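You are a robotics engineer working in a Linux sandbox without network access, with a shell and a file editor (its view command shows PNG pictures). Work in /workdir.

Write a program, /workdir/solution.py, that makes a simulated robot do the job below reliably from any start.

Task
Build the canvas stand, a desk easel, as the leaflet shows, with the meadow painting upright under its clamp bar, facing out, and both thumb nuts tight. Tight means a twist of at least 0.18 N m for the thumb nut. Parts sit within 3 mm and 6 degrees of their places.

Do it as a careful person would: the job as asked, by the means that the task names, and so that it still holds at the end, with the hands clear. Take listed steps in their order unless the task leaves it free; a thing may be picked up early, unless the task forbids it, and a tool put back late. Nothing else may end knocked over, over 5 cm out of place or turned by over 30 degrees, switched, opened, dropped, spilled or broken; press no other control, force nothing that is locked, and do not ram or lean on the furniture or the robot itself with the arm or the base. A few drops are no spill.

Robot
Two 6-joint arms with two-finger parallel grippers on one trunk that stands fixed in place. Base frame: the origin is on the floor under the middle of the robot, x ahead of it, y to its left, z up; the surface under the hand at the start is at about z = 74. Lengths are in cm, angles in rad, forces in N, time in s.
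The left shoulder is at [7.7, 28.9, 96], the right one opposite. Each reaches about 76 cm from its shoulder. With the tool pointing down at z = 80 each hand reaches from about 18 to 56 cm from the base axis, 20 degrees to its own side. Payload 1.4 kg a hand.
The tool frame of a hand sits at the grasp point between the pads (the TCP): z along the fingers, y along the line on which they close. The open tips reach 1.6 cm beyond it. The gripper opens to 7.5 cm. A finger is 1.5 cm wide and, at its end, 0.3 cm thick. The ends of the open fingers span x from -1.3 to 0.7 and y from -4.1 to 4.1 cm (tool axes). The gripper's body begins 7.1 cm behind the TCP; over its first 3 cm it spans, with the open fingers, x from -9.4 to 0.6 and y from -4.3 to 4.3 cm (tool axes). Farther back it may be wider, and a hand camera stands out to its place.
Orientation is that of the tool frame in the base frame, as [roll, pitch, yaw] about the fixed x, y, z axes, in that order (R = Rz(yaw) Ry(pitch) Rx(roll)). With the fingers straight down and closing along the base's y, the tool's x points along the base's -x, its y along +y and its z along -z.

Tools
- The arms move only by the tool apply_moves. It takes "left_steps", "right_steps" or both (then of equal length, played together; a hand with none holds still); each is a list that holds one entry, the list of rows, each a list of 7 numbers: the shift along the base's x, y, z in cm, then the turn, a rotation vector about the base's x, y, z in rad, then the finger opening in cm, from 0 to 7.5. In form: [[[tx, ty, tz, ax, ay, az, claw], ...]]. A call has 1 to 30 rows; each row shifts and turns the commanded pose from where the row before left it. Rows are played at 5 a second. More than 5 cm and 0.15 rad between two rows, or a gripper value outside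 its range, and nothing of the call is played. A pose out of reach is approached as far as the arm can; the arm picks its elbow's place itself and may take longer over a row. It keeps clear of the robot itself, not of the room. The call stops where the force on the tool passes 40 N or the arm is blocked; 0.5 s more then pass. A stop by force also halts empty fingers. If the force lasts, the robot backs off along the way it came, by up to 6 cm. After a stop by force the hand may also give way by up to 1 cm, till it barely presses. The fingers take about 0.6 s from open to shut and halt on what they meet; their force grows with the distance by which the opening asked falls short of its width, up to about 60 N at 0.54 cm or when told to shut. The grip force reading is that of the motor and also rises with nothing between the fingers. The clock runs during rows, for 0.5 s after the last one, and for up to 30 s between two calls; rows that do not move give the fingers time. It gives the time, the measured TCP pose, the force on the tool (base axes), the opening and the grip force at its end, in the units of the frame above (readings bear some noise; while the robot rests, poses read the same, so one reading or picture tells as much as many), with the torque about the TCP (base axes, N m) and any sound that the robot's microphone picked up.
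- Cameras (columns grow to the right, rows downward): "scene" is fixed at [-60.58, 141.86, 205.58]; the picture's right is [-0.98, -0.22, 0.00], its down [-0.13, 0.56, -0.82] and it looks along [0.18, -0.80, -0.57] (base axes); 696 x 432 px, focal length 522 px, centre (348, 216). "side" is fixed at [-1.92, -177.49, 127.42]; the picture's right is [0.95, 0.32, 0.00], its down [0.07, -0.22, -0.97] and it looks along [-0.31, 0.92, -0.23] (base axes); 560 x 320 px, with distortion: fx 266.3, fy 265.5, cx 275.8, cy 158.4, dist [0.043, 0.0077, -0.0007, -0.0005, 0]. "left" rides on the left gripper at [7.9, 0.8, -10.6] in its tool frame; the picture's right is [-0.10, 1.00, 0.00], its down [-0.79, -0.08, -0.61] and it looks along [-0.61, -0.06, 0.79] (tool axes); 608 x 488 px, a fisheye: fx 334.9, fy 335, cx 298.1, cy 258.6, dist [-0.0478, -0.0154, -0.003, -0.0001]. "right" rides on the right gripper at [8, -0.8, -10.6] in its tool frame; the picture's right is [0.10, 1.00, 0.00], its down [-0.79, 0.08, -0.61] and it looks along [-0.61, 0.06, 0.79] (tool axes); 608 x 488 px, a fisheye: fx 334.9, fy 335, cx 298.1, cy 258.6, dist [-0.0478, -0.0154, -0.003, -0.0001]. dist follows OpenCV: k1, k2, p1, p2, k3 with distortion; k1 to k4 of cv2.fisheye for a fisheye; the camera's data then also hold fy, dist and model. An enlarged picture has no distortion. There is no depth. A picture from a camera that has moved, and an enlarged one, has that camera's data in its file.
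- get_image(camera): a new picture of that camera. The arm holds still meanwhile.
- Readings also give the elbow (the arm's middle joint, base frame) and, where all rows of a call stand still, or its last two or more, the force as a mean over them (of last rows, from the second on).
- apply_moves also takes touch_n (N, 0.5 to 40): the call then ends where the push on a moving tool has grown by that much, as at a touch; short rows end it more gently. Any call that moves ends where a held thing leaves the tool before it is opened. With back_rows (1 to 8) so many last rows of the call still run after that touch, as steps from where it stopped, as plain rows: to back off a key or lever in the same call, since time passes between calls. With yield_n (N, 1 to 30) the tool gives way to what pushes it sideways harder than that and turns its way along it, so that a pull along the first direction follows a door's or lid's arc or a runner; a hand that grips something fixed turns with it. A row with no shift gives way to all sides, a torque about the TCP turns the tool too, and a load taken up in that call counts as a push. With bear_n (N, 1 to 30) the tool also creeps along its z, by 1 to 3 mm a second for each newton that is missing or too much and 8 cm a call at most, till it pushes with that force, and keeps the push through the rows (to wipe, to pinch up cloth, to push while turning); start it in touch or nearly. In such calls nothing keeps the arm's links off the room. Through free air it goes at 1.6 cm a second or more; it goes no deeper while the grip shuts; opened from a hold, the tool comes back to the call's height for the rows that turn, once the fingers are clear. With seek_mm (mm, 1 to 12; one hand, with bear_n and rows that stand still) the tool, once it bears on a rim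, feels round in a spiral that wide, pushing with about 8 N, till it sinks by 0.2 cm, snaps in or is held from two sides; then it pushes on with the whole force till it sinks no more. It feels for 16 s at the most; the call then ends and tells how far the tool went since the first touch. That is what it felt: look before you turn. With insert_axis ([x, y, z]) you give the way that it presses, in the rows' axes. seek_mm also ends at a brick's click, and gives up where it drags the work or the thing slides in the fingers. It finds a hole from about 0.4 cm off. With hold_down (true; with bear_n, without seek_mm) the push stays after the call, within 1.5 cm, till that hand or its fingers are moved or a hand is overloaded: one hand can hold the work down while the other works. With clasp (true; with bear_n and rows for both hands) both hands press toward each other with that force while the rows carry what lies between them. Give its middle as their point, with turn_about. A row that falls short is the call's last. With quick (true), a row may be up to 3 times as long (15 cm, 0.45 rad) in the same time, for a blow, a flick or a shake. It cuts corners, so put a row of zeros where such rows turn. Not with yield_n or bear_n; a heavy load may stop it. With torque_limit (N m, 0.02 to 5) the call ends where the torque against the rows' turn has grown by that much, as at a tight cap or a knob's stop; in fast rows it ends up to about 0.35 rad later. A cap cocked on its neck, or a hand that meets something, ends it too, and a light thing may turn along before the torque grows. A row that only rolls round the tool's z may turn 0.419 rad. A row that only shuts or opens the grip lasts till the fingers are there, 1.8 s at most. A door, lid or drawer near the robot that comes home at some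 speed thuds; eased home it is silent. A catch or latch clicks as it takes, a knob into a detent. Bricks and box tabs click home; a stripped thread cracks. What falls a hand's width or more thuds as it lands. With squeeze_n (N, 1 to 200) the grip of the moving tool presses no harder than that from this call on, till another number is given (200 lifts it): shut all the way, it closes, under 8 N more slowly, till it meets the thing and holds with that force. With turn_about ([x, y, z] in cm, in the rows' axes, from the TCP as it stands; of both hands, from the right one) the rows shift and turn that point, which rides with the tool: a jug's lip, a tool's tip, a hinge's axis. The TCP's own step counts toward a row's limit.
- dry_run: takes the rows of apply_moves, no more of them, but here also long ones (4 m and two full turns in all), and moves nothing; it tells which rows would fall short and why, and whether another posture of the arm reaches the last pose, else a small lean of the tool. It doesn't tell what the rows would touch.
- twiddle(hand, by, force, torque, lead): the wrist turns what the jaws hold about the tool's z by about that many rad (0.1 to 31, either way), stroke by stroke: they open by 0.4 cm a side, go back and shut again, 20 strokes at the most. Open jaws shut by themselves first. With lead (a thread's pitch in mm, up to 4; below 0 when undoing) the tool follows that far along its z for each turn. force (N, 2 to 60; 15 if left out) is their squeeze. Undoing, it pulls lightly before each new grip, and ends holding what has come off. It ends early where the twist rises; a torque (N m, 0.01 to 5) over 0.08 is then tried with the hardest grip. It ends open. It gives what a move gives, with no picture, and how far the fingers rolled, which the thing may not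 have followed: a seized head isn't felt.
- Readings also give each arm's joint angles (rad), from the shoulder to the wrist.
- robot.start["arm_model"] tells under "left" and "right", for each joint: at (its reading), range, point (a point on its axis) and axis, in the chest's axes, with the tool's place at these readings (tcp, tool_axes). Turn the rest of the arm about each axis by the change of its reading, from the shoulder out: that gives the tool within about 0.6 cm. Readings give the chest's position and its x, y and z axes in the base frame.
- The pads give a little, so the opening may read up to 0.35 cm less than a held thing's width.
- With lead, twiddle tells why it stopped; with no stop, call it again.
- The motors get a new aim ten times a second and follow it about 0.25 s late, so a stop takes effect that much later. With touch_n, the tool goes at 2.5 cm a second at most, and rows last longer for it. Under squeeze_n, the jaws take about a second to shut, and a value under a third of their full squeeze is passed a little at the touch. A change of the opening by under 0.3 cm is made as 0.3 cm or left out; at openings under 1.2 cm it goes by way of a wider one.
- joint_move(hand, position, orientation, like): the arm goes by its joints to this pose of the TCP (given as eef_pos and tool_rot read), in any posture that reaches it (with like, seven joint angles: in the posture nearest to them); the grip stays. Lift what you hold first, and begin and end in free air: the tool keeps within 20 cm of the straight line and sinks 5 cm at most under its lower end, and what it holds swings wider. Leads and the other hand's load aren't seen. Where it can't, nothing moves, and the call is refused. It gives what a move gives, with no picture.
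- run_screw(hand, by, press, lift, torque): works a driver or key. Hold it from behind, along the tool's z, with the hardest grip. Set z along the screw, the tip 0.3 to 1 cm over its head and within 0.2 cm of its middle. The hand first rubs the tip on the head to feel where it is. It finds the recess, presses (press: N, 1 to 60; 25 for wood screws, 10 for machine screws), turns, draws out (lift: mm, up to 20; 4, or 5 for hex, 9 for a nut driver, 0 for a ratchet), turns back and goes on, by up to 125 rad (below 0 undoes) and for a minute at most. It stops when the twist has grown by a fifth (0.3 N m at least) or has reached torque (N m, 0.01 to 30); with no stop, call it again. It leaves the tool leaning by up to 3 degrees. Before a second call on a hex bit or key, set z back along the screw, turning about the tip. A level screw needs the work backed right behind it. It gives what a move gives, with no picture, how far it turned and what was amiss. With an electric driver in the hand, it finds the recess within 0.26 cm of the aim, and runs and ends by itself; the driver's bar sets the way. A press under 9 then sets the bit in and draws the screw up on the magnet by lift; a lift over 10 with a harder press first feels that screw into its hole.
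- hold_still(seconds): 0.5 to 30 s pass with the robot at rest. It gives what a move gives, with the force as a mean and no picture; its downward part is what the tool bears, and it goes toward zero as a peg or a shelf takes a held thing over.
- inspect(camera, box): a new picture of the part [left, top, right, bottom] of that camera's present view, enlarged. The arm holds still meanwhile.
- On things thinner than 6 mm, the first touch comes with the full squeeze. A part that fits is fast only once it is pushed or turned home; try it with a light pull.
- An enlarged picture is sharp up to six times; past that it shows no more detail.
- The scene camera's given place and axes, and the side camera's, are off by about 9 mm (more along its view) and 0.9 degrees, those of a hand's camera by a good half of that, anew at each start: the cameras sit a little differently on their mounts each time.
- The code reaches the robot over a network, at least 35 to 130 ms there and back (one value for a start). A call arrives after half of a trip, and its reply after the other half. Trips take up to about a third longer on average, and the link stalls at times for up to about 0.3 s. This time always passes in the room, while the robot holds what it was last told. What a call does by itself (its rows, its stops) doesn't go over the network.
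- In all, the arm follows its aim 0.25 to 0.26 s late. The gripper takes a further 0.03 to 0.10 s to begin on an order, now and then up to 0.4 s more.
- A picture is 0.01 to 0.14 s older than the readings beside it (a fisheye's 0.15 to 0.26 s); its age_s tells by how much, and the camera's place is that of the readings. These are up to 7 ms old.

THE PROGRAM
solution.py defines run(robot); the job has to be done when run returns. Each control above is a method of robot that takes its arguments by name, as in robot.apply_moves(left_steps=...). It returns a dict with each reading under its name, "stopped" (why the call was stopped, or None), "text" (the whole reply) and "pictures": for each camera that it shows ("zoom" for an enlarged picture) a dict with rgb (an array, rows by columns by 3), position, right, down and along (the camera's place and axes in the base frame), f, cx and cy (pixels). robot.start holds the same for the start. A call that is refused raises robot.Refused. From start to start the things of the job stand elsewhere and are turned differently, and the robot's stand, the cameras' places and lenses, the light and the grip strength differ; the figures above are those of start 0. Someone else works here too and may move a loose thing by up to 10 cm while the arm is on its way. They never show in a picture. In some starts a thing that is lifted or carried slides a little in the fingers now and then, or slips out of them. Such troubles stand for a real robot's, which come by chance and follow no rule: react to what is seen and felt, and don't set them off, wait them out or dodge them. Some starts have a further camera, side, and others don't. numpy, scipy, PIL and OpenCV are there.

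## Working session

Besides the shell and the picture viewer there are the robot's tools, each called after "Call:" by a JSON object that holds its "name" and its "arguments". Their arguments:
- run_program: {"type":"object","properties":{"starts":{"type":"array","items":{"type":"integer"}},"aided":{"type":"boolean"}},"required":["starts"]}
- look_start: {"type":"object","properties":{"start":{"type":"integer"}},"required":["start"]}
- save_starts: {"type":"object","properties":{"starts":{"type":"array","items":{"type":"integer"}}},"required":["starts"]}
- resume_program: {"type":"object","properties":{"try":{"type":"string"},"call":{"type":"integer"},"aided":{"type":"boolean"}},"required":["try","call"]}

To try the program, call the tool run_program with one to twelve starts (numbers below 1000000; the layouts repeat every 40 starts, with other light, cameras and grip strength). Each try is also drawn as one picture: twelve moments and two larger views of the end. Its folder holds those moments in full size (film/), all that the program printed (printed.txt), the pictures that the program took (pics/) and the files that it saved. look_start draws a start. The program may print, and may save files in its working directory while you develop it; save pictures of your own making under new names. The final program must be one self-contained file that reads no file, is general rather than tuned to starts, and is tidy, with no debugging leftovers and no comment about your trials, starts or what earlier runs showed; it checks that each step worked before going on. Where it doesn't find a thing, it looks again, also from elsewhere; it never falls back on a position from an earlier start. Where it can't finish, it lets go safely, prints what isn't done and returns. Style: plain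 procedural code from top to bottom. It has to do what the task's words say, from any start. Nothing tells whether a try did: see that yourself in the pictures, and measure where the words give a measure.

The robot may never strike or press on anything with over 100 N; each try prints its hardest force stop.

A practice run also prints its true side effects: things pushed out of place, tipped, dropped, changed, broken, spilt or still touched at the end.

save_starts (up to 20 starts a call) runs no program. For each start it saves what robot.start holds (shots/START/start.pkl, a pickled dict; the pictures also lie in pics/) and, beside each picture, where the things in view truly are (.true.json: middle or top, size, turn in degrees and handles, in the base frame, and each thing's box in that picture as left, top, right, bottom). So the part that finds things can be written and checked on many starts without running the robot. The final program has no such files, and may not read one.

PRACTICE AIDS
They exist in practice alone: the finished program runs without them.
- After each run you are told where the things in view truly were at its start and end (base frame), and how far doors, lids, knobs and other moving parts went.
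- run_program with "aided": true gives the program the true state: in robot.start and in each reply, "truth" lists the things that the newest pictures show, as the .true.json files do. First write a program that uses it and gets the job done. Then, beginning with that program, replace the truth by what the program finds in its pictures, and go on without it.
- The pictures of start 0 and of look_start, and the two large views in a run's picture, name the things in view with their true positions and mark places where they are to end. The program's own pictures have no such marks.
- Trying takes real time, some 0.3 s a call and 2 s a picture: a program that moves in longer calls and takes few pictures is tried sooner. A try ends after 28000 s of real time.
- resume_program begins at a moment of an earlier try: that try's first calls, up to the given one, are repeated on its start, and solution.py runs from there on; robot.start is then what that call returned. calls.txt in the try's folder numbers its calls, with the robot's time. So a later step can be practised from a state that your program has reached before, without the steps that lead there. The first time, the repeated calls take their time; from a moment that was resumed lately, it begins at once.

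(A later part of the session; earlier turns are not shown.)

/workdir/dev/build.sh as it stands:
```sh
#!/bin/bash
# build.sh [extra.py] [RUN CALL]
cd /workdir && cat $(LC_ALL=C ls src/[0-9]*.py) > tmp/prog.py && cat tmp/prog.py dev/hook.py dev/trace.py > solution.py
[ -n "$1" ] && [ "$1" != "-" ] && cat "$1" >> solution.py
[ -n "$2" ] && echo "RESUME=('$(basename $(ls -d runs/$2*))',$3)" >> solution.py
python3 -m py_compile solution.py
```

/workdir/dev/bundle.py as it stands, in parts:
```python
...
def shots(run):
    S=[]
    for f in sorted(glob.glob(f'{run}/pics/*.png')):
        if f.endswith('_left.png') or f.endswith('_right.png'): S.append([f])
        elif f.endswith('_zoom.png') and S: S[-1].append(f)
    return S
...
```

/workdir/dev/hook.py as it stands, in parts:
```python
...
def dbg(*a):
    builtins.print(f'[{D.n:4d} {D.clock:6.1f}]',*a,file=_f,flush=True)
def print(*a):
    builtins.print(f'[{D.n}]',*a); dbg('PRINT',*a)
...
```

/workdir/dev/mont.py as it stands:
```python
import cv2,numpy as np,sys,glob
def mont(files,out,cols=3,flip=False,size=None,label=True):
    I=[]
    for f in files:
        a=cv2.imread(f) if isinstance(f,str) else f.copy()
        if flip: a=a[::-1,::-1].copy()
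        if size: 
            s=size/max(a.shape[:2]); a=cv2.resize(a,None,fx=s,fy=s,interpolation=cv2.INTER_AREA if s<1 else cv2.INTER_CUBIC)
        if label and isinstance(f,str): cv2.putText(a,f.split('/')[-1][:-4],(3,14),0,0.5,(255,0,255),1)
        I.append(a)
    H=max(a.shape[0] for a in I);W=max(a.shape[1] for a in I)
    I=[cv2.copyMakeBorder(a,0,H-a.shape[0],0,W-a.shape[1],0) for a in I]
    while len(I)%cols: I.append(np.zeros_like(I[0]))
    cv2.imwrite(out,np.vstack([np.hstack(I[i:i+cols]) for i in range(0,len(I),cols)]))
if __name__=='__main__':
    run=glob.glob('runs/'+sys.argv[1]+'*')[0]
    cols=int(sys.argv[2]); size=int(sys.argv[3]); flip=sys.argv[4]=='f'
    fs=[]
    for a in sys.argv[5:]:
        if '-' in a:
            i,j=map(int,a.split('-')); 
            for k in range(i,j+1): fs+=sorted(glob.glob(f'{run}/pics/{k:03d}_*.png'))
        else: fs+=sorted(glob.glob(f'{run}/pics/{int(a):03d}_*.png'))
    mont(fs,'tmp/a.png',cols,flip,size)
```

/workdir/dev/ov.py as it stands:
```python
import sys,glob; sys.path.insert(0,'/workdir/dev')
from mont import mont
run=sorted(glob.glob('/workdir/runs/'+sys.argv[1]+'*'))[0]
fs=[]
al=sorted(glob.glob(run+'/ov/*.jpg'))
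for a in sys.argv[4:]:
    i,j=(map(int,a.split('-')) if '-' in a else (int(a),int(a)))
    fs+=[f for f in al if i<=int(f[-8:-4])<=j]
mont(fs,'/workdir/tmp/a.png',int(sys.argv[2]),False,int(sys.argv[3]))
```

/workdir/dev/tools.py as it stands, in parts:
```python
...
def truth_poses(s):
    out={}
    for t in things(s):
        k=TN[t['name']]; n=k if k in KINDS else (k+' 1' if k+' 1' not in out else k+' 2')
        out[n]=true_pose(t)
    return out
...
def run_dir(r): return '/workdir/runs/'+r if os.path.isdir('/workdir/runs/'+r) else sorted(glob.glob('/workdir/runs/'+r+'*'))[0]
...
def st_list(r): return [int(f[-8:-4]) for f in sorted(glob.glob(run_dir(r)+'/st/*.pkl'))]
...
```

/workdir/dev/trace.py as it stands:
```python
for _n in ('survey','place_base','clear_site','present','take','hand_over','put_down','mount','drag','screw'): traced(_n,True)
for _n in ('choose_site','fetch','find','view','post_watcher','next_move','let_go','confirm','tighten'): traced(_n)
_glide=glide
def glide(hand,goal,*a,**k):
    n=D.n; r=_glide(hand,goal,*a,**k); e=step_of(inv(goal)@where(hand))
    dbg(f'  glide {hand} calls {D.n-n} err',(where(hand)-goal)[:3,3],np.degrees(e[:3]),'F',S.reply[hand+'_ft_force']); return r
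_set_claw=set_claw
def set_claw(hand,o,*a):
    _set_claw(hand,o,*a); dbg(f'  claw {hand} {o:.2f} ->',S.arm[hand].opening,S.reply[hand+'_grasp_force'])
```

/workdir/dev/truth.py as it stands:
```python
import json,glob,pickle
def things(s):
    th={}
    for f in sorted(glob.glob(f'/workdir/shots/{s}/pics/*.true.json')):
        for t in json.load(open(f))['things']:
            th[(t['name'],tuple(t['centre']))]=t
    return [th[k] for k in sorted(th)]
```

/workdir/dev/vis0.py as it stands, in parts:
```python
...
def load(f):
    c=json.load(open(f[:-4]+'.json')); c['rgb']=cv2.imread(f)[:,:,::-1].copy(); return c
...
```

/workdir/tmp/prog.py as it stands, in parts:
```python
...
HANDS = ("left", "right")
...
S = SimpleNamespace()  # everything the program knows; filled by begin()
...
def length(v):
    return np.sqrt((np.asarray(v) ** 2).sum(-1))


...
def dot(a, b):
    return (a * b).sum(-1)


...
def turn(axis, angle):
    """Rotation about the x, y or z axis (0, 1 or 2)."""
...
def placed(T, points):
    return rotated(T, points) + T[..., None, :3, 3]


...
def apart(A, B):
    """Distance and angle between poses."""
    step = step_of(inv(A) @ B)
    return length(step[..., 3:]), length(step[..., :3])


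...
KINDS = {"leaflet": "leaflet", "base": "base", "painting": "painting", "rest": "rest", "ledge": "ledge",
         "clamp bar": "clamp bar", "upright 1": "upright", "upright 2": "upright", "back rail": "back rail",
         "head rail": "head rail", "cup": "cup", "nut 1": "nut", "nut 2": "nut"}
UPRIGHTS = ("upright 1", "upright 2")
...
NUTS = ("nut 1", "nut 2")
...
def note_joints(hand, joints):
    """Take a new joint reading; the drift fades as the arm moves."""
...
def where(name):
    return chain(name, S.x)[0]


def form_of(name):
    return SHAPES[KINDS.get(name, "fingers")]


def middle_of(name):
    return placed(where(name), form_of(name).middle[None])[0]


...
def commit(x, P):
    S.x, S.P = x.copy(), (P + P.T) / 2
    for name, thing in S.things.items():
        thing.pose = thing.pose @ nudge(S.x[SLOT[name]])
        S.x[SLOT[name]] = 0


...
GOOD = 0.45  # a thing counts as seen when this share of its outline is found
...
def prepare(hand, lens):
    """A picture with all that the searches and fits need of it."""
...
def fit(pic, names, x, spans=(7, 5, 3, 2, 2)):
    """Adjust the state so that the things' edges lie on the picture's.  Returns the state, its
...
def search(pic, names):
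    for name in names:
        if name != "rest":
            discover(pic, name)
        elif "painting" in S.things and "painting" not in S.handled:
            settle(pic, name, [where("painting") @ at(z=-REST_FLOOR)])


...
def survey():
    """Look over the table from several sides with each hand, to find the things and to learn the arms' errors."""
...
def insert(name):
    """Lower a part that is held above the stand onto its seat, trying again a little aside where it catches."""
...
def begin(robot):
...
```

```bash
cd /workdir; python3 dev/ov.py 027_start17 3 620 5 7 9 11 13 15 17 19 21; for r in runs/*/st; do d=$(dirname $r); echo -n "$(basename $d):$(ls $r | head -1 | cut -c1-4):$(ls $r | wc -l):$([ -f $d/start.pkl ] && echo s) "; done
```

```text
008_start0:0006:14:s 008_start6:0006:14:s 009_start0:0006:58:s 010_start0:0217:18:s 011_start0:0216:11:s 013_start0:0216:167:s 015_start0:0671:9:s 016_start0:0671:8:s 017_start0:0671:109:s 018_start0:0719:82:s 019_start0:0885:33:s 020_start0:0981:8:s 021_start0:0983:12:s 023_start14:0005:14:s 023_start15:0005:438:s 024_start1:0005:81:s 024_start14:0005:280:s 024_start16:0005:174:s 024_start17:0005:106:s 024_start6:0005:289:s 024_start8:0005:192:s 026_start16:0653:3:s 027_start1:0005:270:s 027_start14:0005:222:s 027_start16:0005:262:s 027_start17:0005:12:s 027_start2:0005:486:s 027_start21:0005:196:s 027_start25:0005:12:s 027_start3:0005:222:s 027_start4:0005:155:s 027_start5:0005:333:s 027_start6:0005:333:s 027_start7:0005:195:s 
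```

View /workdir/tmp/a.png

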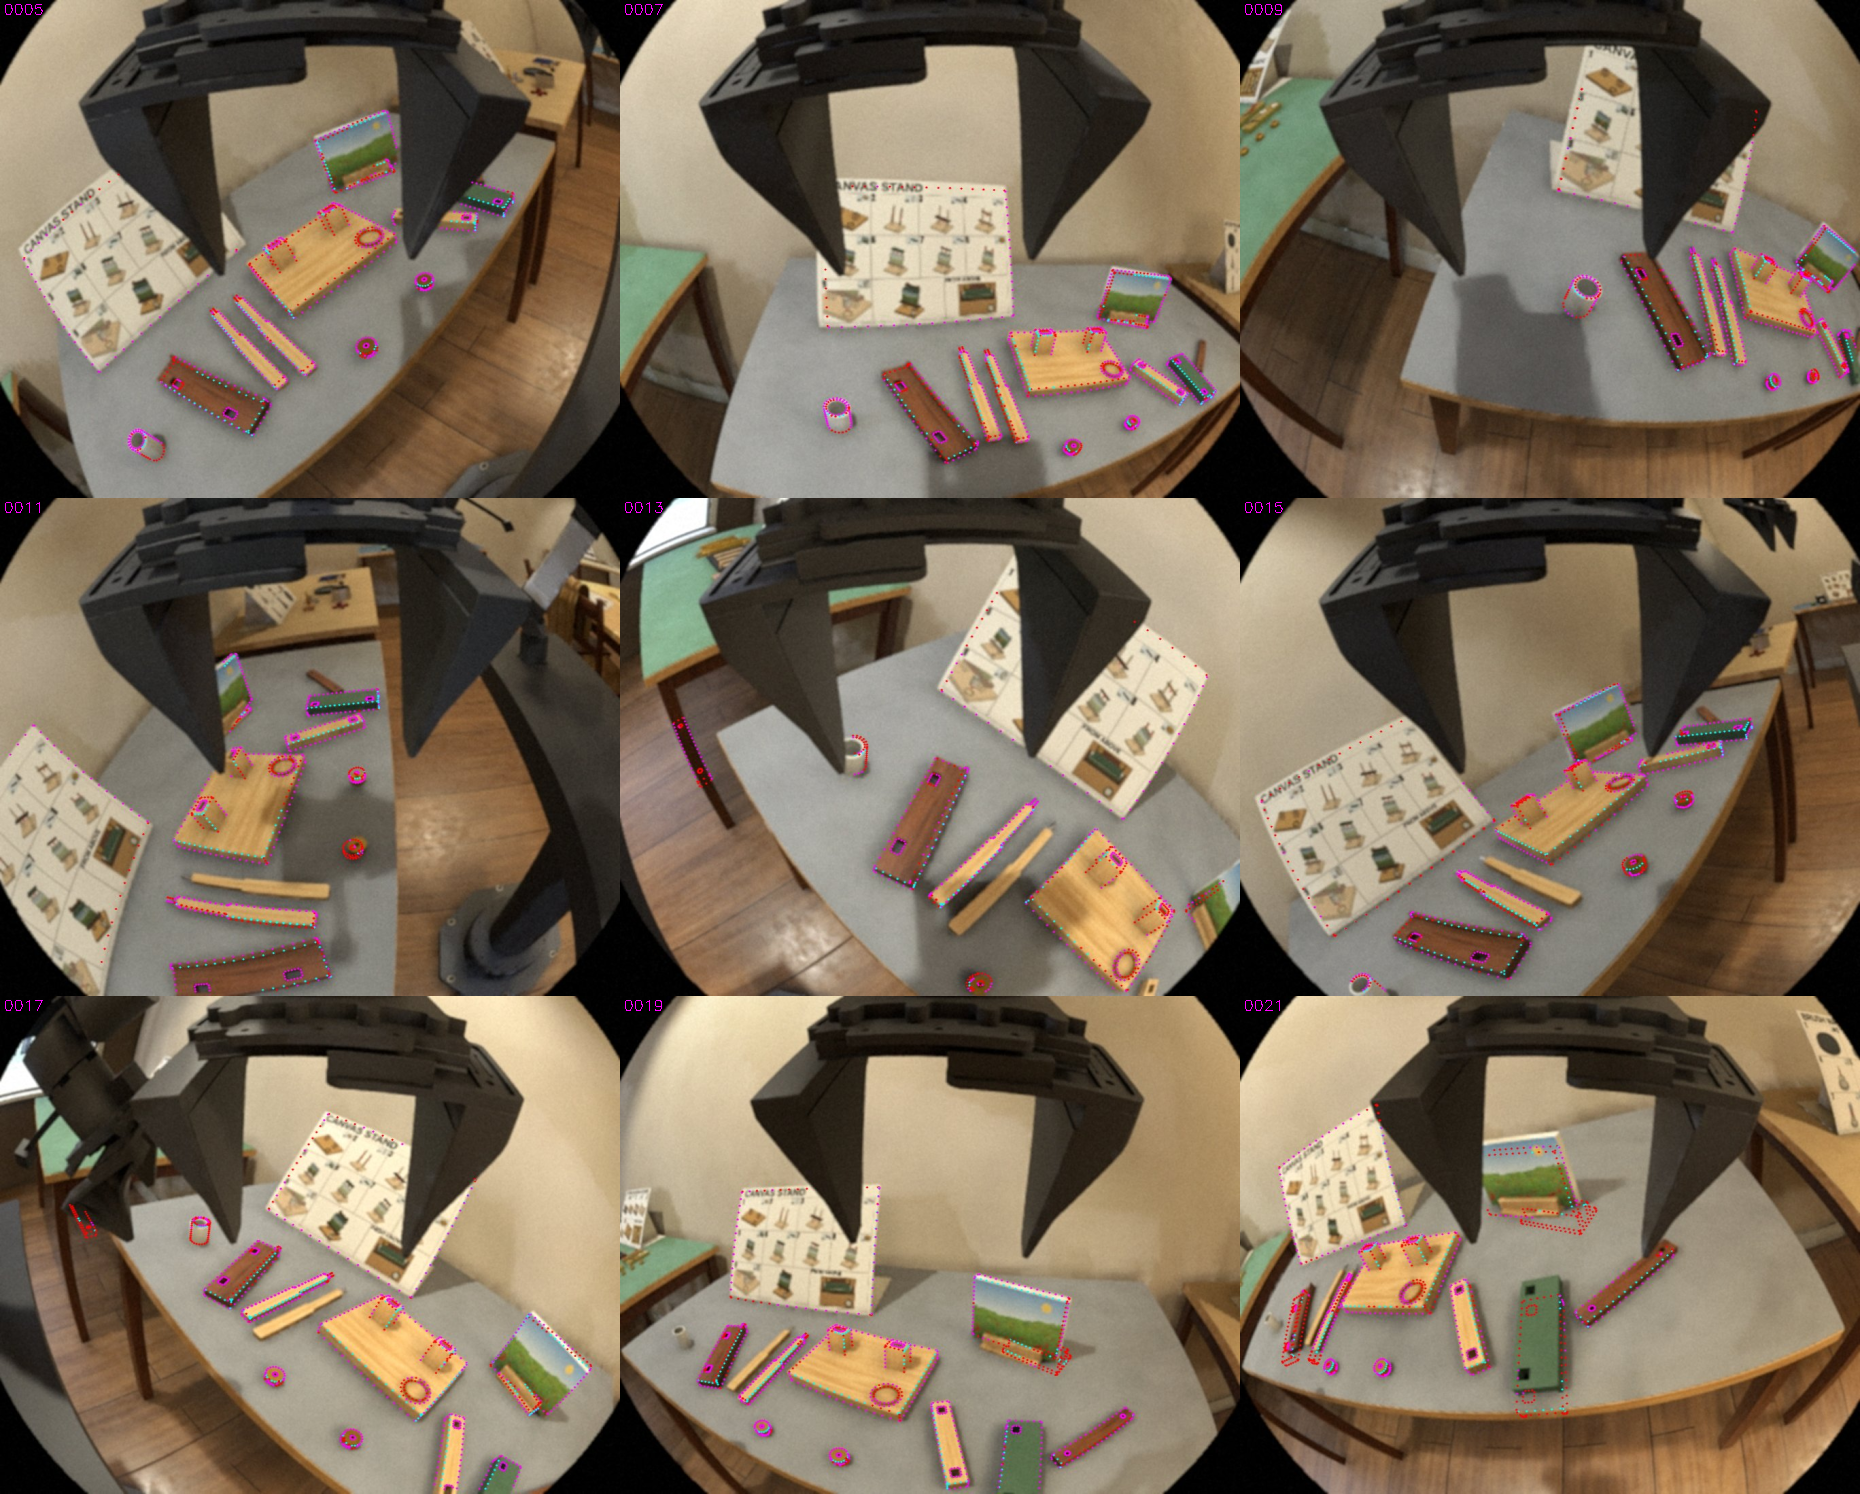

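```bash
cd /workdir; cat > dev/x_collect.py <<'E'
def _run(robot):
    begin(robot); shots=[]
    def look(hand):
        rep=S.robot.get_image(camera=hand)
        shots.append((hand,rep['pictures'][hand],{h:(S.arm[h].joints,S.arm[h].opening) for h in HANDS},rep.get('truth')))
    globals()['look']=look
    survey()
    pickle.dump(shots,open('shots.pkl','wb'))
E
bash dev/build.sh dev/x_collect.py
```

```text
(no output)
```

Call:
{"name": "run_program", "arguments": {"starts": [48,49,50,51,52,53,58,59,60,62,63,66], "aided": true}}

```text
start 48: the program ran to its end; ended at 61 s after 32 calls; force stops 0; side effects: none; picture: runs/028_start48/film.png
truly, at the start (base frame, cm): easel base middle [52.0, 4.2, 77.2], turned -155.0 degrees; easel upright middle [48.1, 21.2, 74.6], turned -83.0 degrees; easel upright middle [44.3, 27.8, 74.6], turned -89.0 degrees; easel ledge middle [65.0, 39.6, 75.0], turned 87.0 degrees; back rail middle [38.2, -11.4, 74.9], turned 2.0 degrees; clamp bar middle [40.8, -19.5, 75.0], turned 4.0 degrees; head rail middle [39.1, -31.7, 74.6], turned 41.0 degrees; poppy meadow painting middle [57.8, -25.1, 81.3], turned -100.0 degrees; small brush cup middle [57.1, 41.6, 76.1], turned -93.0 degrees; thumb nut middle [34.8, 2.4, 74.7], turned 146.0 degrees; thumb nut middle [30.9, -3.0, 74.7], turned -163.0 degrees; canvas rest middle [57.8, -25.1, 75.4], turned -100.0 degrees
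truly, at the end (base frame, cm): easel base middle [52.0, 4.2, 77.2], turned -155.0 degrees; easel upright middle [48.1, 21.2, 74.6], turned -83.0 degrees; easel upright middle [44.3, 27.8, 74.6], turned -89.0 degrees; easel ledge middle [65.0, 39.6, 75.0], turned 87.0 degrees; back rail middle [38.2, -11.4, 74.9], turned 2.0 degrees; clamp bar middle [40.8, -19.5, 75.0], turned 4.0 degrees; head rail middle [39.1, -31.7, 74.6], turned 41.0 degrees; poppy meadow painting middle [57.8, -25.1, 81.3], turned -100.0 degrees; small brush cup middle [57.1, 41.6, 76.1], turned -93.0 degrees; thumb nut middle [34.8, 2.4, 74.7], turned 146.0 degrees; thumb nut middle [30.9, -3.0, 74.7], turned -163.0 degrees; canvas rest middle [57.8, -25.1, 75.4], turned -100.0 degrees
calls 32 clock 60.5 real 49

start 49: the program ran to its end; ended at 60 s after 32 calls; force stops 0; side effects: none; picture: runs/028_start49/film.png
truly, at the start (base frame, cm): easel base middle [54.9, -4.5, 77.2], turned -179.0 degrees; easel upright middle [51.7, 7.2, 74.6], turned -89.0 degrees; easel upright middle [51.2, 15.5, 74.6], turned -98.0 degrees; easel ledge middle [46.6, 25.0, 75.0], turned 171.0 degrees; back rail middle [37.1, -29.5, 74.9], turned -89.0 degrees; clamp bar middle [56.4, -39.9, 75.0], turned -172.0 degrees; head rail middle [52.9, -26.6, 74.6], turned -129.0 degrees; poppy meadow painting middle [72.1, -36.3, 81.3], turned -99.0 degrees; small brush cup middle [57.9, 34.4, 76.1], turned -39.0 degrees; thumb nut middle [36.7, -10.2, 74.7], turned 36.0 degrees; thumb nut middle [37.7, -3.2, 74.7], turned -128.0 degrees
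truly, at the end (base frame, cm): easel base middle [54.9, -4.5, 77.2], turned -179.0 degrees; easel upright middle [51.7, 7.2, 74.6], turned -89.0 degrees; easel upright middle [51.2, 15.5, 74.6], turned -98.0 degrees; easel ledge middle [46.6, 25.0, 75.0], turned 171.0 degrees; back rail middle [37.1, -29.5, 74.9], turned -89.0 degrees; clamp bar middle [56.4, -39.9, 75.0], turned -172.0 degrees; head rail middle [52.9, -26.6, 74.6], turned -129.0 degrees; poppy meadow painting middle [72.1, -36.3, 81.3], turned -99.0 degrees; small brush cup middle [57.9, 34.4, 76.1], turned -39.0 degrees; thumb nut middle [36.7, -10.2, 74.7], turned 36.0 degrees; thumb nut middle [37.7, -3.2, 74.7], turned -128.0 degrees
calls 32 clock 59.5 real 48

start 50: the program ran to its end; ended at 62 s after 32 calls; force stops 0; side effects: none; picture: runs/028_start50/film.png
truly, at the start (base frame, cm): easel base middle [59.5, -5.1, 77.2], turned -74.0 degrees; easel upright middle [47.8, 12.5, 74.6], turned -91.0 degrees; easel upright middle [53.5, 17.0, 74.6], turned -90.0 degrees; easel ledge middle [47.0, 23.0, 75.0], turned 178.0 degrees; back rail middle [47.0, -21.0, 74.9], turned 0.0 degrees; clamp bar middle [47.7, -26.8, 75.0], turned -2.0 degrees; head rail middle [54.3, -39.1, 74.6], turned 12.0 degrees; poppy meadow painting middle [70.8, -32.3, 81.3], turned -92.0 degrees; small brush cup middle [51.9, 37.1, 76.1], turned -48.0 degrees; thumb nut middle [36.2, 2.9, 74.7], turned -52.0 degrees; thumb nut middle [40.1, -10.0, 74.7], turned 81.0 degrees
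truly, at the end (base frame, cm): easel base middle [59.5, -5.1, 77.2], turned -74.0 degrees; easel upright middle [47.8, 12.5, 74.6], turned -91.0 degrees; easel upright middle [53.5, 17.0, 74.6], turned -90.0 degrees; easel ledge middle [47.0, 23.0, 75.0], turned 178.0 degrees; back rail middle [47.0, -21.0, 74.9], turned 0.0 degrees; clamp bar middle [47.7, -26.8, 75.0], turned -2.0 degrees; head rail middle [54.3, -39.1, 74.6], turned 12.0 degrees; poppy meadow painting middle [70.8, -32.3, 81.3], turned -92.0 degrees; small brush cup middle [51.9, 37.1, 76.1], turned -48.0 degrees; thumb nut middle [36.2, 2.9, 74.7], turned -52.0 degrees; thumb nut middle [40.1, -10.0, 74.7], turned 81.0 degrees
calls 32 clock 61.6 real 49

start 51: the program ran to its end; ended at 62 s after 32 calls; force stops 0; side effects: none; picture: runs/028_start51/film.png
truly, at the start (base frame, cm): easel base middle [45.2, 0.7, 77.2], turned -87.0 degrees; easel upright middle [44.0, 17.7, 74.6], turned -91.0 degrees; easel upright middle [43.5, 22.0, 74.6], turned -90.0 degrees; easel ledge middle [47.0, 34.3, 75.0], turned -53.0 degrees; back rail middle [30.2, 2.3, 74.9], turned -91.0 degrees; clamp bar middle [38.3, -21.0, 75.0], turned -4.0 degrees; head rail middle [36.1, -34.1, 74.6], turned -119.0 degrees; poppy meadow painting middle [52.5, -26.5, 81.3], turned -82.0 degrees; small brush cup middle [32.8, 34.3, 76.1], turned 137.0 degrees; thumb nut middle [27.5, 19.4, 74.7], turned 12.0 degrees; thumb nut middle [60.5, -1.4, 74.7], turned -98.0 degrees; canvas rest middle [52.5, -26.5, 75.4], turned -82.0 degrees; leaflet middle [71.7, 22.8, 87.3], turned -89.0 degrees
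truly, at the end (base frame, cm): easel base middle [45.2, 0.7, 77.2], turned -87.0 degrees; easel upright middle [44.0, 17.7, 74.6], turned -91.0 degrees; easel upright middle [43.5, 22.0, 74.6], turned -90.0 degrees; easel ledge middle [47.0, 34.3, 75.0], turned -53.0 degrees; back rail middle [30.2, 2.3, 74.9], turned -91.0 degrees; clamp bar middle [38.3, -21.0, 75.0], turned -4.0 degrees; head rail middle [36.1, -34.1, 74.6], turned -119.0 degrees; poppy meadow painting middle [52.5, -26.5, 81.3], turned -82.0 degrees; small brush cup middle [32.8, 34.3, 76.1], turned 137.0 degrees; thumb nut middle [27.5, 19.4, 74.7], turned 12.0 degrees; thumb nut middle [60.5, -1.4, 74.7], turned -98.0 degrees; canvas rest middle [52.5, -26.5, 75.4], turned -82.0 degrees
calls 32 clock 61.7 real 50

start 52: the program ran to its end; ended at 62 s after 32 calls; force stops 0; side effects: none; picture: runs/028_start52/film.png
truly, at the start (base frame, cm): easel base middle [54.6, -7.9, 77.2], turned -173.0 degrees; easel upright middle [40.5, 12.7, 74.6], turned -90.0 degrees; easel upright middle [41.1, 17.0, 74.6], turned -89.0 degrees; easel ledge middle [38.2, 30.6, 75.0], turned -90.0 degrees; back rail middle [31.9, -9.6, 74.9], turned -5.0 degrees; clamp bar middle [39.0, -27.9, 75.0], turned -2.0 degrees; head rail middle [35.3, -40.9, 74.6], turned 134.0 degrees; poppy meadow painting middle [54.2, -34.1, 81.3], turned -72.0 degrees; small brush cup middle [46.9, 27.8, 76.1], turned -28.0 degrees; thumb nut middle [27.9, 5.1, 74.7], turned -154.0 degrees; thumb nut middle [39.1, 6.1, 74.7], turned 170.0 degrees; canvas rest middle [54.2, -34.1, 75.4], turned -72.0 degrees
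truly, at the end (base frame, cm): easel base middle [54.6, -7.9, 77.2], turned -173.0 degrees; easel upright middle [40.5, 12.7, 74.6], turned -90.0 degrees; easel upright middle [41.1, 17.0, 74.6], turned -89.0 degrees; easel ledge middle [38.2, 30.6, 75.0], turned -90.0 degrees; back rail middle [31.9, -9.6, 74.9], turned -5.0 degrees; clamp bar middle [39.0, -27.9, 75.0], turned -2.0 degrees; head rail middle [35.3, -40.9, 74.6], turned 134.0 degrees; poppy meadow painting middle [54.2, -34.1, 81.3], turned -72.0 degrees; small brush cup middle [46.9, 27.8, 76.1], turned -28.0 degrees; thumb nut middle [27.9, 5.1, 74.7], turned -154.0 degrees; thumb nut middle [39.1, 6.1, 74.7], turned 170.0 degrees; canvas rest middle [54.2, -34.1, 75.4], turned -72.0 degrees
calls 32 clock 61.9 real 49

start 53: the program ran to its end; ended at 61 s after 32 calls; force stops 0; side effects: none; picture: runs/028_start53/film.png
truly, at the start (base frame, cm): easel base middle [55.4, -6.9, 77.2], turned 171.0 degrees; easel upright middle [46.5, 7.9, 74.6], turned -87.0 degrees; easel upright middle [49.6, 16.2, 74.6], turned -88.0 degrees; easel ledge middle [44.2, 23.2, 75.0], turned 175.0 degrees; back rail middle [45.0, -20.6, 74.9], turned 0.0 degrees; clamp bar middle [44.9, -32.0, 75.0], turned 112.0 degrees; head rail middle [46.1, -47.3, 74.6], turned -174.0 degrees; poppy meadow painting middle [65.5, -31.9, 81.3], turned -90.0 degrees; small brush cup middle [46.3, 35.6, 76.1], turned -17.0 degrees; thumb nut middle [39.6, -7.0, 74.7], turned -26.0 degrees; thumb nut middle [32.0, -7.4, 74.7], turned 47.0 degrees; canvas rest middle [65.5, -31.9, 75.4], turned -90.0 degrees
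truly, at the end (base frame, cm): easel base middle [55.4, -6.9, 77.2], turned 171.0 degrees; easel upright middle [46.5, 7.9, 74.6], turned -87.0 degrees; easel upright middle [49.6, 16.2, 74.6], turned -88.0 degrees; easel ledge middle [44.2, 23.2, 75.0], turned 175.0 degrees; back rail middle [45.0, -20.6, 74.9], turned 0.0 degrees; clamp bar middle [44.9, -32.0, 75.0], turned 112.0 degrees; head rail middle [46.1, -47.3, 74.6], turned -174.0 degrees; poppy meadow painting middle [65.5, -31.9, 81.3], turned -90.0 degrees; small brush cup middle [46.3, 35.6, 76.1], turned -17.0 degrees; thumb nut middle [39.6, -7.0, 74.7], turned -26.0 degrees; thumb nut middle [32.0, -7.4, 74.7], turned 47.0 degrees
calls 32 clock 60.6 real 52

start 58: the program ran to its end; ended at 62 s after 32 calls; force stops 0; side effects: none; picture: runs/028_start58/film.png
truly, at the start (base frame, cm): easel base middle [56.7, -10.2, 77.2], turned -172.0 degrees; easel upright middle [41.9, 6.8, 74.6], turned -77.0 degrees; easel upright middle [37.1, 15.6, 74.6], turned -100.0 degrees; easel ledge middle [40.8, 23.6, 75.0], turned 2.0 degrees; back rail middle [34.9, -17.7, 74.9], turned -172.0 degrees; clamp bar middle [39.6, -28.3, 75.0], turned 177.0 degrees; head rail middle [40.4, -46.7, 74.6], turned 146.0 degrees; poppy meadow painting middle [60.4, -33.4, 81.3], turned -63.0 degrees; small brush cup middle [30.4, 31.3, 76.1], turned -100.0 degrees; thumb nut middle [30.1, -7.4, 74.7], turned -146.0 degrees; thumb nut middle [28.3, -25.7, 74.7], turned 167.0 degrees; canvas rest middle [60.4, -33.4, 75.4], turned -63.0 degrees
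truly, at the end (base frame, cm): easel base middle [56.7, -10.2, 77.2], turned -172.0 degrees; easel upright middle [41.9, 6.8, 74.6], turned -77.0 degrees; easel upright middle [37.1, 15.6, 74.6], turned -100.0 degrees; easel ledge middle [40.8, 23.6, 75.0], turned 2.0 degrees; back rail middle [34.9, -17.7, 74.9], turned -172.0 degrees; clamp bar middle [39.6, -28.3, 75.0], turned 177.0 degrees; head rail middle [40.4, -46.7, 74.6], turned 146.0 degrees; poppy meadow painting middle [60.4, -33.4, 81.3], turned -63.0 degrees; small brush cup middle [30.4, 31.3, 76.1], turned -100.0 degrees; thumb nut middle [30.1, -7.4, 74.7], turned -146.0 degrees; thumb nut middle [28.3, -25.7, 74.7], turned 167.0 degrees; canvas rest middle [60.4, -33.4, 75.4], turned -63.0 degrees
calls 32 clock 61.5 real 52

start 59: the program ran to its end; ended at 59 s after 32 calls; force stops 0; side effects: none; picture: runs/028_start59/film.png
truly, at the start (base frame, cm): easel base middle [55.4, -0.5, 77.2], turned 172.0 degrees; easel upright middle [36.6, 14.2, 74.6], turned -96.0 degrees; easel upright middle [41.3, 21.9, 74.6], turned -80.0 degrees; easel ledge middle [40.3, 32.1, 75.0], turned -168.0 degrees; back rail middle [31.8, -10.8, 74.9], turned -5.0 degrees; clamp bar middle [37.1, -23.9, 75.0], turned -5.0 degrees; head rail middle [34.5, -39.7, 74.6], turned 68.0 degrees; poppy meadow painting middle [57.8, -23.2, 81.3], turned -64.0 degrees; small brush cup middle [40.0, 41.6, 76.1], turned -147.0 degrees; thumb nut middle [33.0, 4.5, 74.7], turned -126.0 degrees; thumb nut middle [25.4, -26.2, 74.7], turned 91.0 degrees; canvas rest middle [57.8, -23.2, 75.4], turned -64.0 degrees
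truly, at the end (base frame, cm): easel base middle [55.4, -0.5, 77.2], turned 172.0 degrees; easel upright middle [36.6, 14.2, 74.6], turned -96.0 degrees; easel upright middle [41.3, 21.9, 74.6], turned -80.0 degrees; easel ledge middle [40.3, 32.1, 75.0], turned -168.0 degrees; back rail middle [31.8, -10.8, 74.9], turned -5.0 degrees; clamp bar middle [37.1, -23.9, 75.0], turned -5.0 degrees; head rail middle [34.5, -39.7, 74.6], turned 68.0 degrees; poppy meadow painting middle [57.8, -23.2, 81.3], turned -64.0 degrees; small brush cup middle [40.0, 41.6, 76.1], turned -147.0 degrees; thumb nut middle [33.0, 4.5, 74.7], turned -126.0 degrees; thumb nut middle [25.4, -26.2, 74.7], turned 91.0 degrees; canvas rest middle [57.8, -23.2, 75.4], turned -64.0 degrees
calls 32 clock 59.3 real 48

start 60: the program ran to its end; ended at 62 s after 32 calls; force stops 0; side effects: none; picture: runs/028_start60/film.png
truly, at the start (base frame, cm): easel base middle [60.1, -1.9, 77.2], turned -176.0 degrees; easel upright middle [44.3, 17.2, 74.6], turned -88.0 degrees; easel upright middle [42.9, 21.9, 74.6], turned -89.0 degrees; easel ledge middle [49.1, 27.9, 75.0], turned -3.0 degrees; back rail middle [36.5, -6.7, 74.9], turned 166.0 degrees; clamp bar middle [39.7, -22.6, 75.0], turned -7.0 degrees; head rail middle [44.0, -32.1, 74.6], turned 12.0 degrees; poppy meadow painting middle [60.7, -30.0, 81.3], turned -64.0 degrees; small brush cup middle [37.1, 37.9, 76.1], turned -42.0 degrees; thumb nut middle [57.2, 11.0, 74.7], turned 136.0 degrees; thumb nut middle [42.6, 2.0, 74.7], turned -67.0 degrees; canvas rest middle [60.7, -30.0, 75.4], turned -64.0 degrees
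truly, at the end (base frame, cm): easel base middle [60.1, -1.9, 77.2], turned -176.0 degrees; easel upright middle [44.3, 17.2, 74.6], turned -88.0 degrees; easel upright middle [42.9, 21.9, 74.6], turned -89.0 degrees; easel ledge middle [49.1, 27.9, 75.0], turned -3.0 degrees; back rail middle [36.5, -6.7, 74.9], turned 166.0 degrees; clamp bar middle [39.7, -22.6, 75.0], turned -7.0 degrees; head rail middle [44.0, -32.1, 74.6], turned 12.0 degrees; poppy meadow painting middle [60.7, -30.0, 81.3], turned -64.0 degrees; small brush cup middle [37.1, 37.9, 76.1], turned -42.0 degrees; thumb nut middle [57.2, 11.0, 74.7], turned 136.0 degrees; thumb nut middle [42.6, 2.0, 74.7], turned -67.0 degrees; canvas rest middle [60.7, -30.0, 75.4], turned -64.0 degrees
calls 32 clock 61.5 real 48

start 62: the program ran to its end; ended at 62 s after 32 calls; force stops 0; side effects: none; picture: runs/028_start62/film.png
truly, at the start (base frame, cm): easel base middle [53.3, 7.1, 77.2], turned -86.0 degrees; easel upright middle [54.4, 22.1, 74.6], turned -94.0 degrees; easel upright middle [51.2, 26.6, 74.6], turned -90.0 degrees; easel ledge middle [40.9, 40.2, 75.0], turned -62.0 degrees; back rail middle [45.0, -9.4, 74.9], turned 0.0 degrees; clamp bar middle [42.4, -19.8, 75.0], turned -5.0 degrees; head rail middle [51.4, -34.9, 74.6], turned 59.0 degrees; poppy meadow painting middle [64.9, -18.3, 81.3], turned -52.0 degrees; small brush cup middle [54.8, 43.1, 76.1], turned 156.0 degrees; thumb nut middle [67.6, 31.5, 74.7], turned 17.0 degrees; thumb nut middle [38.4, 6.2, 74.7], turned -61.0 degrees; canvas rest middle [64.9, -18.3, 75.4], turned -52.0 degrees
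truly, at the end (base frame, cm): easel base middle [53.3, 7.1, 77.2], turned -86.0 degrees; easel upright middle [54.4, 22.1, 74.6], turned -94.0 degrees; easel upright middle [51.2, 26.6, 74.6], turned -90.0 degrees; easel ledge middle [40.9, 40.2, 75.0], turned -62.0 degrees; back rail middle [45.0, -9.4, 74.9], turned 0.0 degrees; clamp bar middle [42.4, -19.8, 75.0], turned -5.0 degrees; head rail middle [51.4, -34.9, 74.6], turned 59.0 degrees; poppy meadow painting middle [64.9, -18.3, 81.3], turned -52.0 degrees; small brush cup middle [54.8, 43.1, 76.1], turned 156.0 degrees; thumb nut middle [67.6, 31.5, 74.7], turned 17.0 degrees; thumb nut middle [38.4, 6.2, 74.7], turned -61.0 degrees; canvas rest middle [64.9, -18.3, 75.4], turned -52.0 degrees
calls 32 clock 61.6 real 52

start 63: the program ran to its end; ended at 62 s after 32 calls; force stops 0; side effects: none; picture: runs/028_start63/film.png
truly, at the start (base frame, cm): easel base middle [50.6, -2.7, 77.2], turned -100.0 degrees; easel upright middle [41.1, 16.9, 74.6], turned -87.0 degrees; easel upright middle [44.1, 22.1, 74.6], turned -87.0 degrees; easel ledge middle [34.6, 34.8, 75.0], turned 48.0 degrees; back rail middle [47.7, -41.3, 74.9], turned 17.0 degrees; clamp bar middle [36.0, -21.1, 75.0], turned 5.0 degrees; head rail middle [38.5, -29.7, 74.6], turned -12.0 degrees; poppy meadow painting middle [66.6, -20.9, 81.3], turned -92.0 degrees; small brush cup middle [53.3, 30.1, 76.1], turned -113.0 degrees; thumb nut middle [26.7, 4.0, 74.7], turned 112.0 degrees; thumb nut middle [34.3, 10.7, 74.7], turned 25.0 degrees; canvas rest middle [66.6, -20.9, 75.4], turned -92.0 degrees
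truly, at the end (base frame, cm): easel base middle [50.6, -2.7, 77.2], turned -100.0 degrees; easel upright middle [41.1, 16.9, 74.6], turned -87.0 degrees; easel upright middle [44.1, 22.1, 74.6], turned -87.0 degrees; easel ledge middle [34.6, 34.8, 75.0], turned 48.0 degrees; back rail middle [47.7, -41.3, 74.9], turned 17.0 degrees; clamp bar middle [36.0, -21.1, 75.0], turned 5.0 degrees; head rail middle [38.5, -29.7, 74.6], turned -12.0 degrees; poppy meadow painting middle [66.6, -20.9, 81.3], turned -92.0 degrees; small brush cup middle [53.3, 30.1, 76.1], turned -113.0 degrees; thumb nut middle [26.7, 4.0, 74.7], turned 112.0 degrees; thumb nut middle [34.3, 10.7, 74.7], turned 25.0 degrees; canvas rest middle [66.6, -20.9, 75.4], turned -92.0 degrees
calls 32 clock 61.3 real 53

start 66: the program ran to its end; ended at 61 s after 32 calls; force stops 0; side effects: none; picture: runs/028_start66/film.png
truly, at the start (base frame, cm): easel base middle [55.3, 6.0, 77.2], turned 176.0 degrees; easel upright middle [54.6, 20.1, 74.6], turned -102.0 degrees; easel upright middle [46.2, 28.2, 74.6], turned -88.0 degrees; easel ledge middle [45.9, 40.8, 75.0], turned 175.0 degrees; back rail middle [55.8, -33.2, 74.9], turned -179.0 degrees; clamp bar middle [52.9, -12.3, 75.0], turned -26.0 degrees; head rail middle [46.6, -25.8, 74.6], turned 4.0 degrees; poppy meadow painting middle [67.7, -17.1, 81.3], turned -73.0 degrees; small brush cup middle [39.0, 19.9, 76.1], turned -90.0 degrees; thumb nut middle [36.7, 8.8, 74.7], turned 112.0 degrees; thumb nut middle [38.2, -6.8, 74.7], turned -133.0 degrees
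truly, at the end (base frame, cm): easel base middle [55.3, 6.0, 77.2], turned 176.0 degrees; easel upright middle [54.6, 20.1, 74.6], turned -102.0 degrees; easel upright middle [46.2, 28.2, 74.6], turned -88.0 degrees; easel ledge middle [45.9, 40.8, 75.0], turned 175.0 degrees; back rail middle [55.8, -33.2, 74.9], turned -179.0 degrees; clamp bar middle [52.9, -12.3, 75.0], turned -26.0 degrees; head rail middle [46.6, -25.8, 74.6], turned 4.0 degrees; poppy meadow painting middle [67.7, -17.1, 81.3], turned -73.0 degrees; small brush cup middle [39.0, 19.9, 76.1], turned -90.0 degrees; thumb nut middle [36.7, 8.8, 74.7], turned 112.0 degrees; thumb nut middle [38.2, -6.8, 74.7], turned -133.0 degrees
calls 32 clock 60.5 real 50
```

```bash
cd /workdir; bash dev/build.sh; cat > dev/surv.py <<'E'
import sys,re; sys.path.insert(0,'/workdir/dev')
from tools import *
RUNS=[os.path.basename(r) for r in sorted(glob.glob('/workdir/runs/027*')+glob.glob('/workdir/runs/028*')+glob.glob('/workdir/runs/024*')+['/workdir/runs/023_start15'])]
def shots_of(r):
    d=run_dir(r)
    if os.path.exists(d+'/shots.pkl'): return [s[:3] for s in pickle.load(open(d+'/shots.pkl','rb'))]
    end=int(re.search(r'\[\s*(\d+)[^\]]*\] < survey',open(d+'/dbg.txt').read()).group(1)); out=[]
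    for n in st_list(r):
        if n<=end:
            h,lens,st,_,_=pickle.load(open(f'{d}/st/{n:04d}.pkl','rb')); out.append((h,lens,{g:(st['arm'][g].joints,st['arm'][g].opening) for g in HANDS}))
    return out
def errors(r):
    tp=truth_poses(int(r.split('start')[1])%40); A,B,N,ang=[],[],[],{}
    for n in S.things:
        c=[m for m in tp if KINDS[m]==KINDS[n]]
        if not c: continue
        mid=lambda m:placed(tp[m],form_of(m).middle[None])[0]
        m=min(c,key=lambda m:length(mid(m)-middle_of(n))); A.append(middle_of(n)[:2]); B.append(mid(m)[:2]); N.append(n)
        ang[n]=min(apart(where(n)@tw,tp[m])[1] for tw in form_of(n).twins) if not form_of(n).round else 0
    A,B=np.array(A),np.array(B); k=np.array([n!='leaflet' for n in N])&(length(A-B)<5)
    a,b=A[k]-A[k].mean(0),B[k]-B[k].mean(0); th=np.arctan2((a[:,0]*b[:,1]-a[:,1]*b[:,0]).sum(),dot(a,b).sum()); R=turn(2,th)[:2,:2]
    e=length((A-A[k].mean(0))@R.T+B[k].mean(0)-B)
    dup=[p for p in(UPRIGHTS,NUTS) if all(n in S.things for n in p) and length(middle_of(p[0])-middle_of(p[1]))<1.5]
    return f"rms {np.sqrt(np.mean(np.minimum(e[k],3)**2)):.2f} abs {length((A-B)[k]).max():.1f} "+' '.join([f'{n}:{v:.1f}' for n,v in zip(N,e) if v>(2 if n=='leaflet' else 0.6)]+[f'{n}:{np.degrees(v):.0f}deg' for n,v in ang.items() if v>0.15]+[f'MISSING {n}' for n in KINDS if n not in S.things]+[f'DUP {p[0]}' for p in dup])
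def one(r,seed):
    rob=SimpleNamespace(start=pickle.load(open(f'{run_dir(r)}/start.pkl','rb'))); begin(rob); S.random=np.random.default_rng(seed); t=time.time()
    for h in HANDS:
        pic=prepare(h,rob.start['pictures'][h]); commit(*fit(pic,[h],S.x,(28,20,14,9,6,4,3,2))[:2])
    sh=[]
    for h,lens,arms in shots_of(r):
        for g in HANDS: note_joints(g,arms[g][0]); S.arm[g].opening=arms[g][1]
        G.snap=lambda *a: prepare(h,lens)
        sh.append(G.look(h).shares)
    v=[x for s in sh for n,x in s.items() if n!='leaflet']
    print(r,seed,f'q {np.mean(v):.2f} bad {np.mean(np.array(v)<GOOD):.2f}',errors(r),f'{time.time()-t:.0f}s',flush=True)
if __name__=='__main__':
    for r in sys.argv[2:]: one(r,int(sys.argv[1]))
E
cat > dev/survall.sh <<'E'
export OMP_NUM_THREADS=1 OPENBLAS_NUM_THREADS=1; cd /workdir
python3 -c "
import sys; sys.path.insert(0,'dev')
from surv import RUNS; print('\n'.join(RUNS))" | xargs -P 2 -n 4 python3 dev/surv.py ${1:-0} > tmp/s1.txt 2>&1; sort tmp/s1.txt
E
time bash dev/survall.sh 0
```

```text
023_start15 0 q 0.83 bad 0.02 rms 0.21 abs 2.7  23s
024_start1 0 q 0.79 bad 0.04 rms 0.16 abs 1.8  17s
024_start14 0 q 0.83 bad 0.00 rms 0.18 abs 1.0  17s
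024_start16 0 q 0.81 bad 0.04 rms 0.15 abs 2.9  17s
024_start17 0 q 0.69 bad 0.15 rms 0.15 abs 1.2 MISSING cup 36s
024_start6 0 q 0.82 bad 0.02 rms 0.16 abs 1.0  16s
024_start8 0 q 0.83 bad 0.02 rms 0.17 abs 1.4  15s
027_start1 0 q 0.79 bad 0.04 rms 0.27 abs 1.8 rest:0.8 17s
027_start14 0 q 0.83 bad 0.01 rms 0.17 abs 0.9  16s
027_start16 0 q 0.78 bad 0.04 rms 0.26 abs 4.2 head rail:77.8 head rail:13deg 19s
027_start17 0 q 0.68 bad 0.19 rms 0.21 abs 2.7  33s
027_start2 0 q 0.82 bad 0.01 rms 0.27 abs 2.0 painting:0.7 20s
027_start21 0 q 0.81 bad 0.03 rms 0.19 abs 1.0  17s
027_start25 0 q 0.81 bad 0.01 rms 0.15 abs 0.7  16s
027_start3 0 q 0.81 bad 0.01 rms 0.10 abs 2.4  18s
027_start4 0 q 0.75 bad 0.09 rms 0.17 abs 2.7 upright 2:50.9 upright 2:63deg 29s
027_start5 0 q 0.82 bad 0.02 rms 0.17 abs 0.6  22s
027_start6 0 q 0.82 bad 0.04 rms 0.16 abs 0.6  20s
027_start7 0 q 0.82 bad 0.05 rms 0.24 abs 2.3 rest:0.6 21s
028_start48 0 q 0.80 bad 0.04 rms 0.20 abs 1.5  20s
028_start49 0 q 0.79 bad 0.02 rms 0.26 abs 1.7  24s
028_start50 0 q 0.83 bad 0.04 rms 0.15 abs 3.4  22s
028_start51 0 q 0.83 bad 0.02 rms 0.11 abs 0.9  23s
028_start52 0 q 0.81 bad 0.03 rms 0.17 abs 0.6  20s
028_start53 0 q 0.81 bad 0.02 rms 0.22 abs 2.8  20s
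028_start58 0 q 0.78 bad 0.04 rms 0.42 abs 1.8 head rail:0.9 rest:0.6 26s
028_start59 0 q 0.72 bad 0.13 rms 0.43 abs 3.6 ledge:0.6 head rail:93.3 cup:0.8 head rail:19deg 29s
028_start60 0 q 0.83 bad 0.01 rms 0.20 abs 2.2  21s
028_start62 0 q 0.83 bad 0.02 rms 0.14 abs 1.0  19s
028_start63 0 q 0.81 bad 0.03 rms 0.15 abs 1.9  21s
028_start66 0 q 0.82 bad 0.02 rms 0.22 abs 0.6  17s
real	5m46.940s
user	10m25.769s
sys	0m18.754s
```

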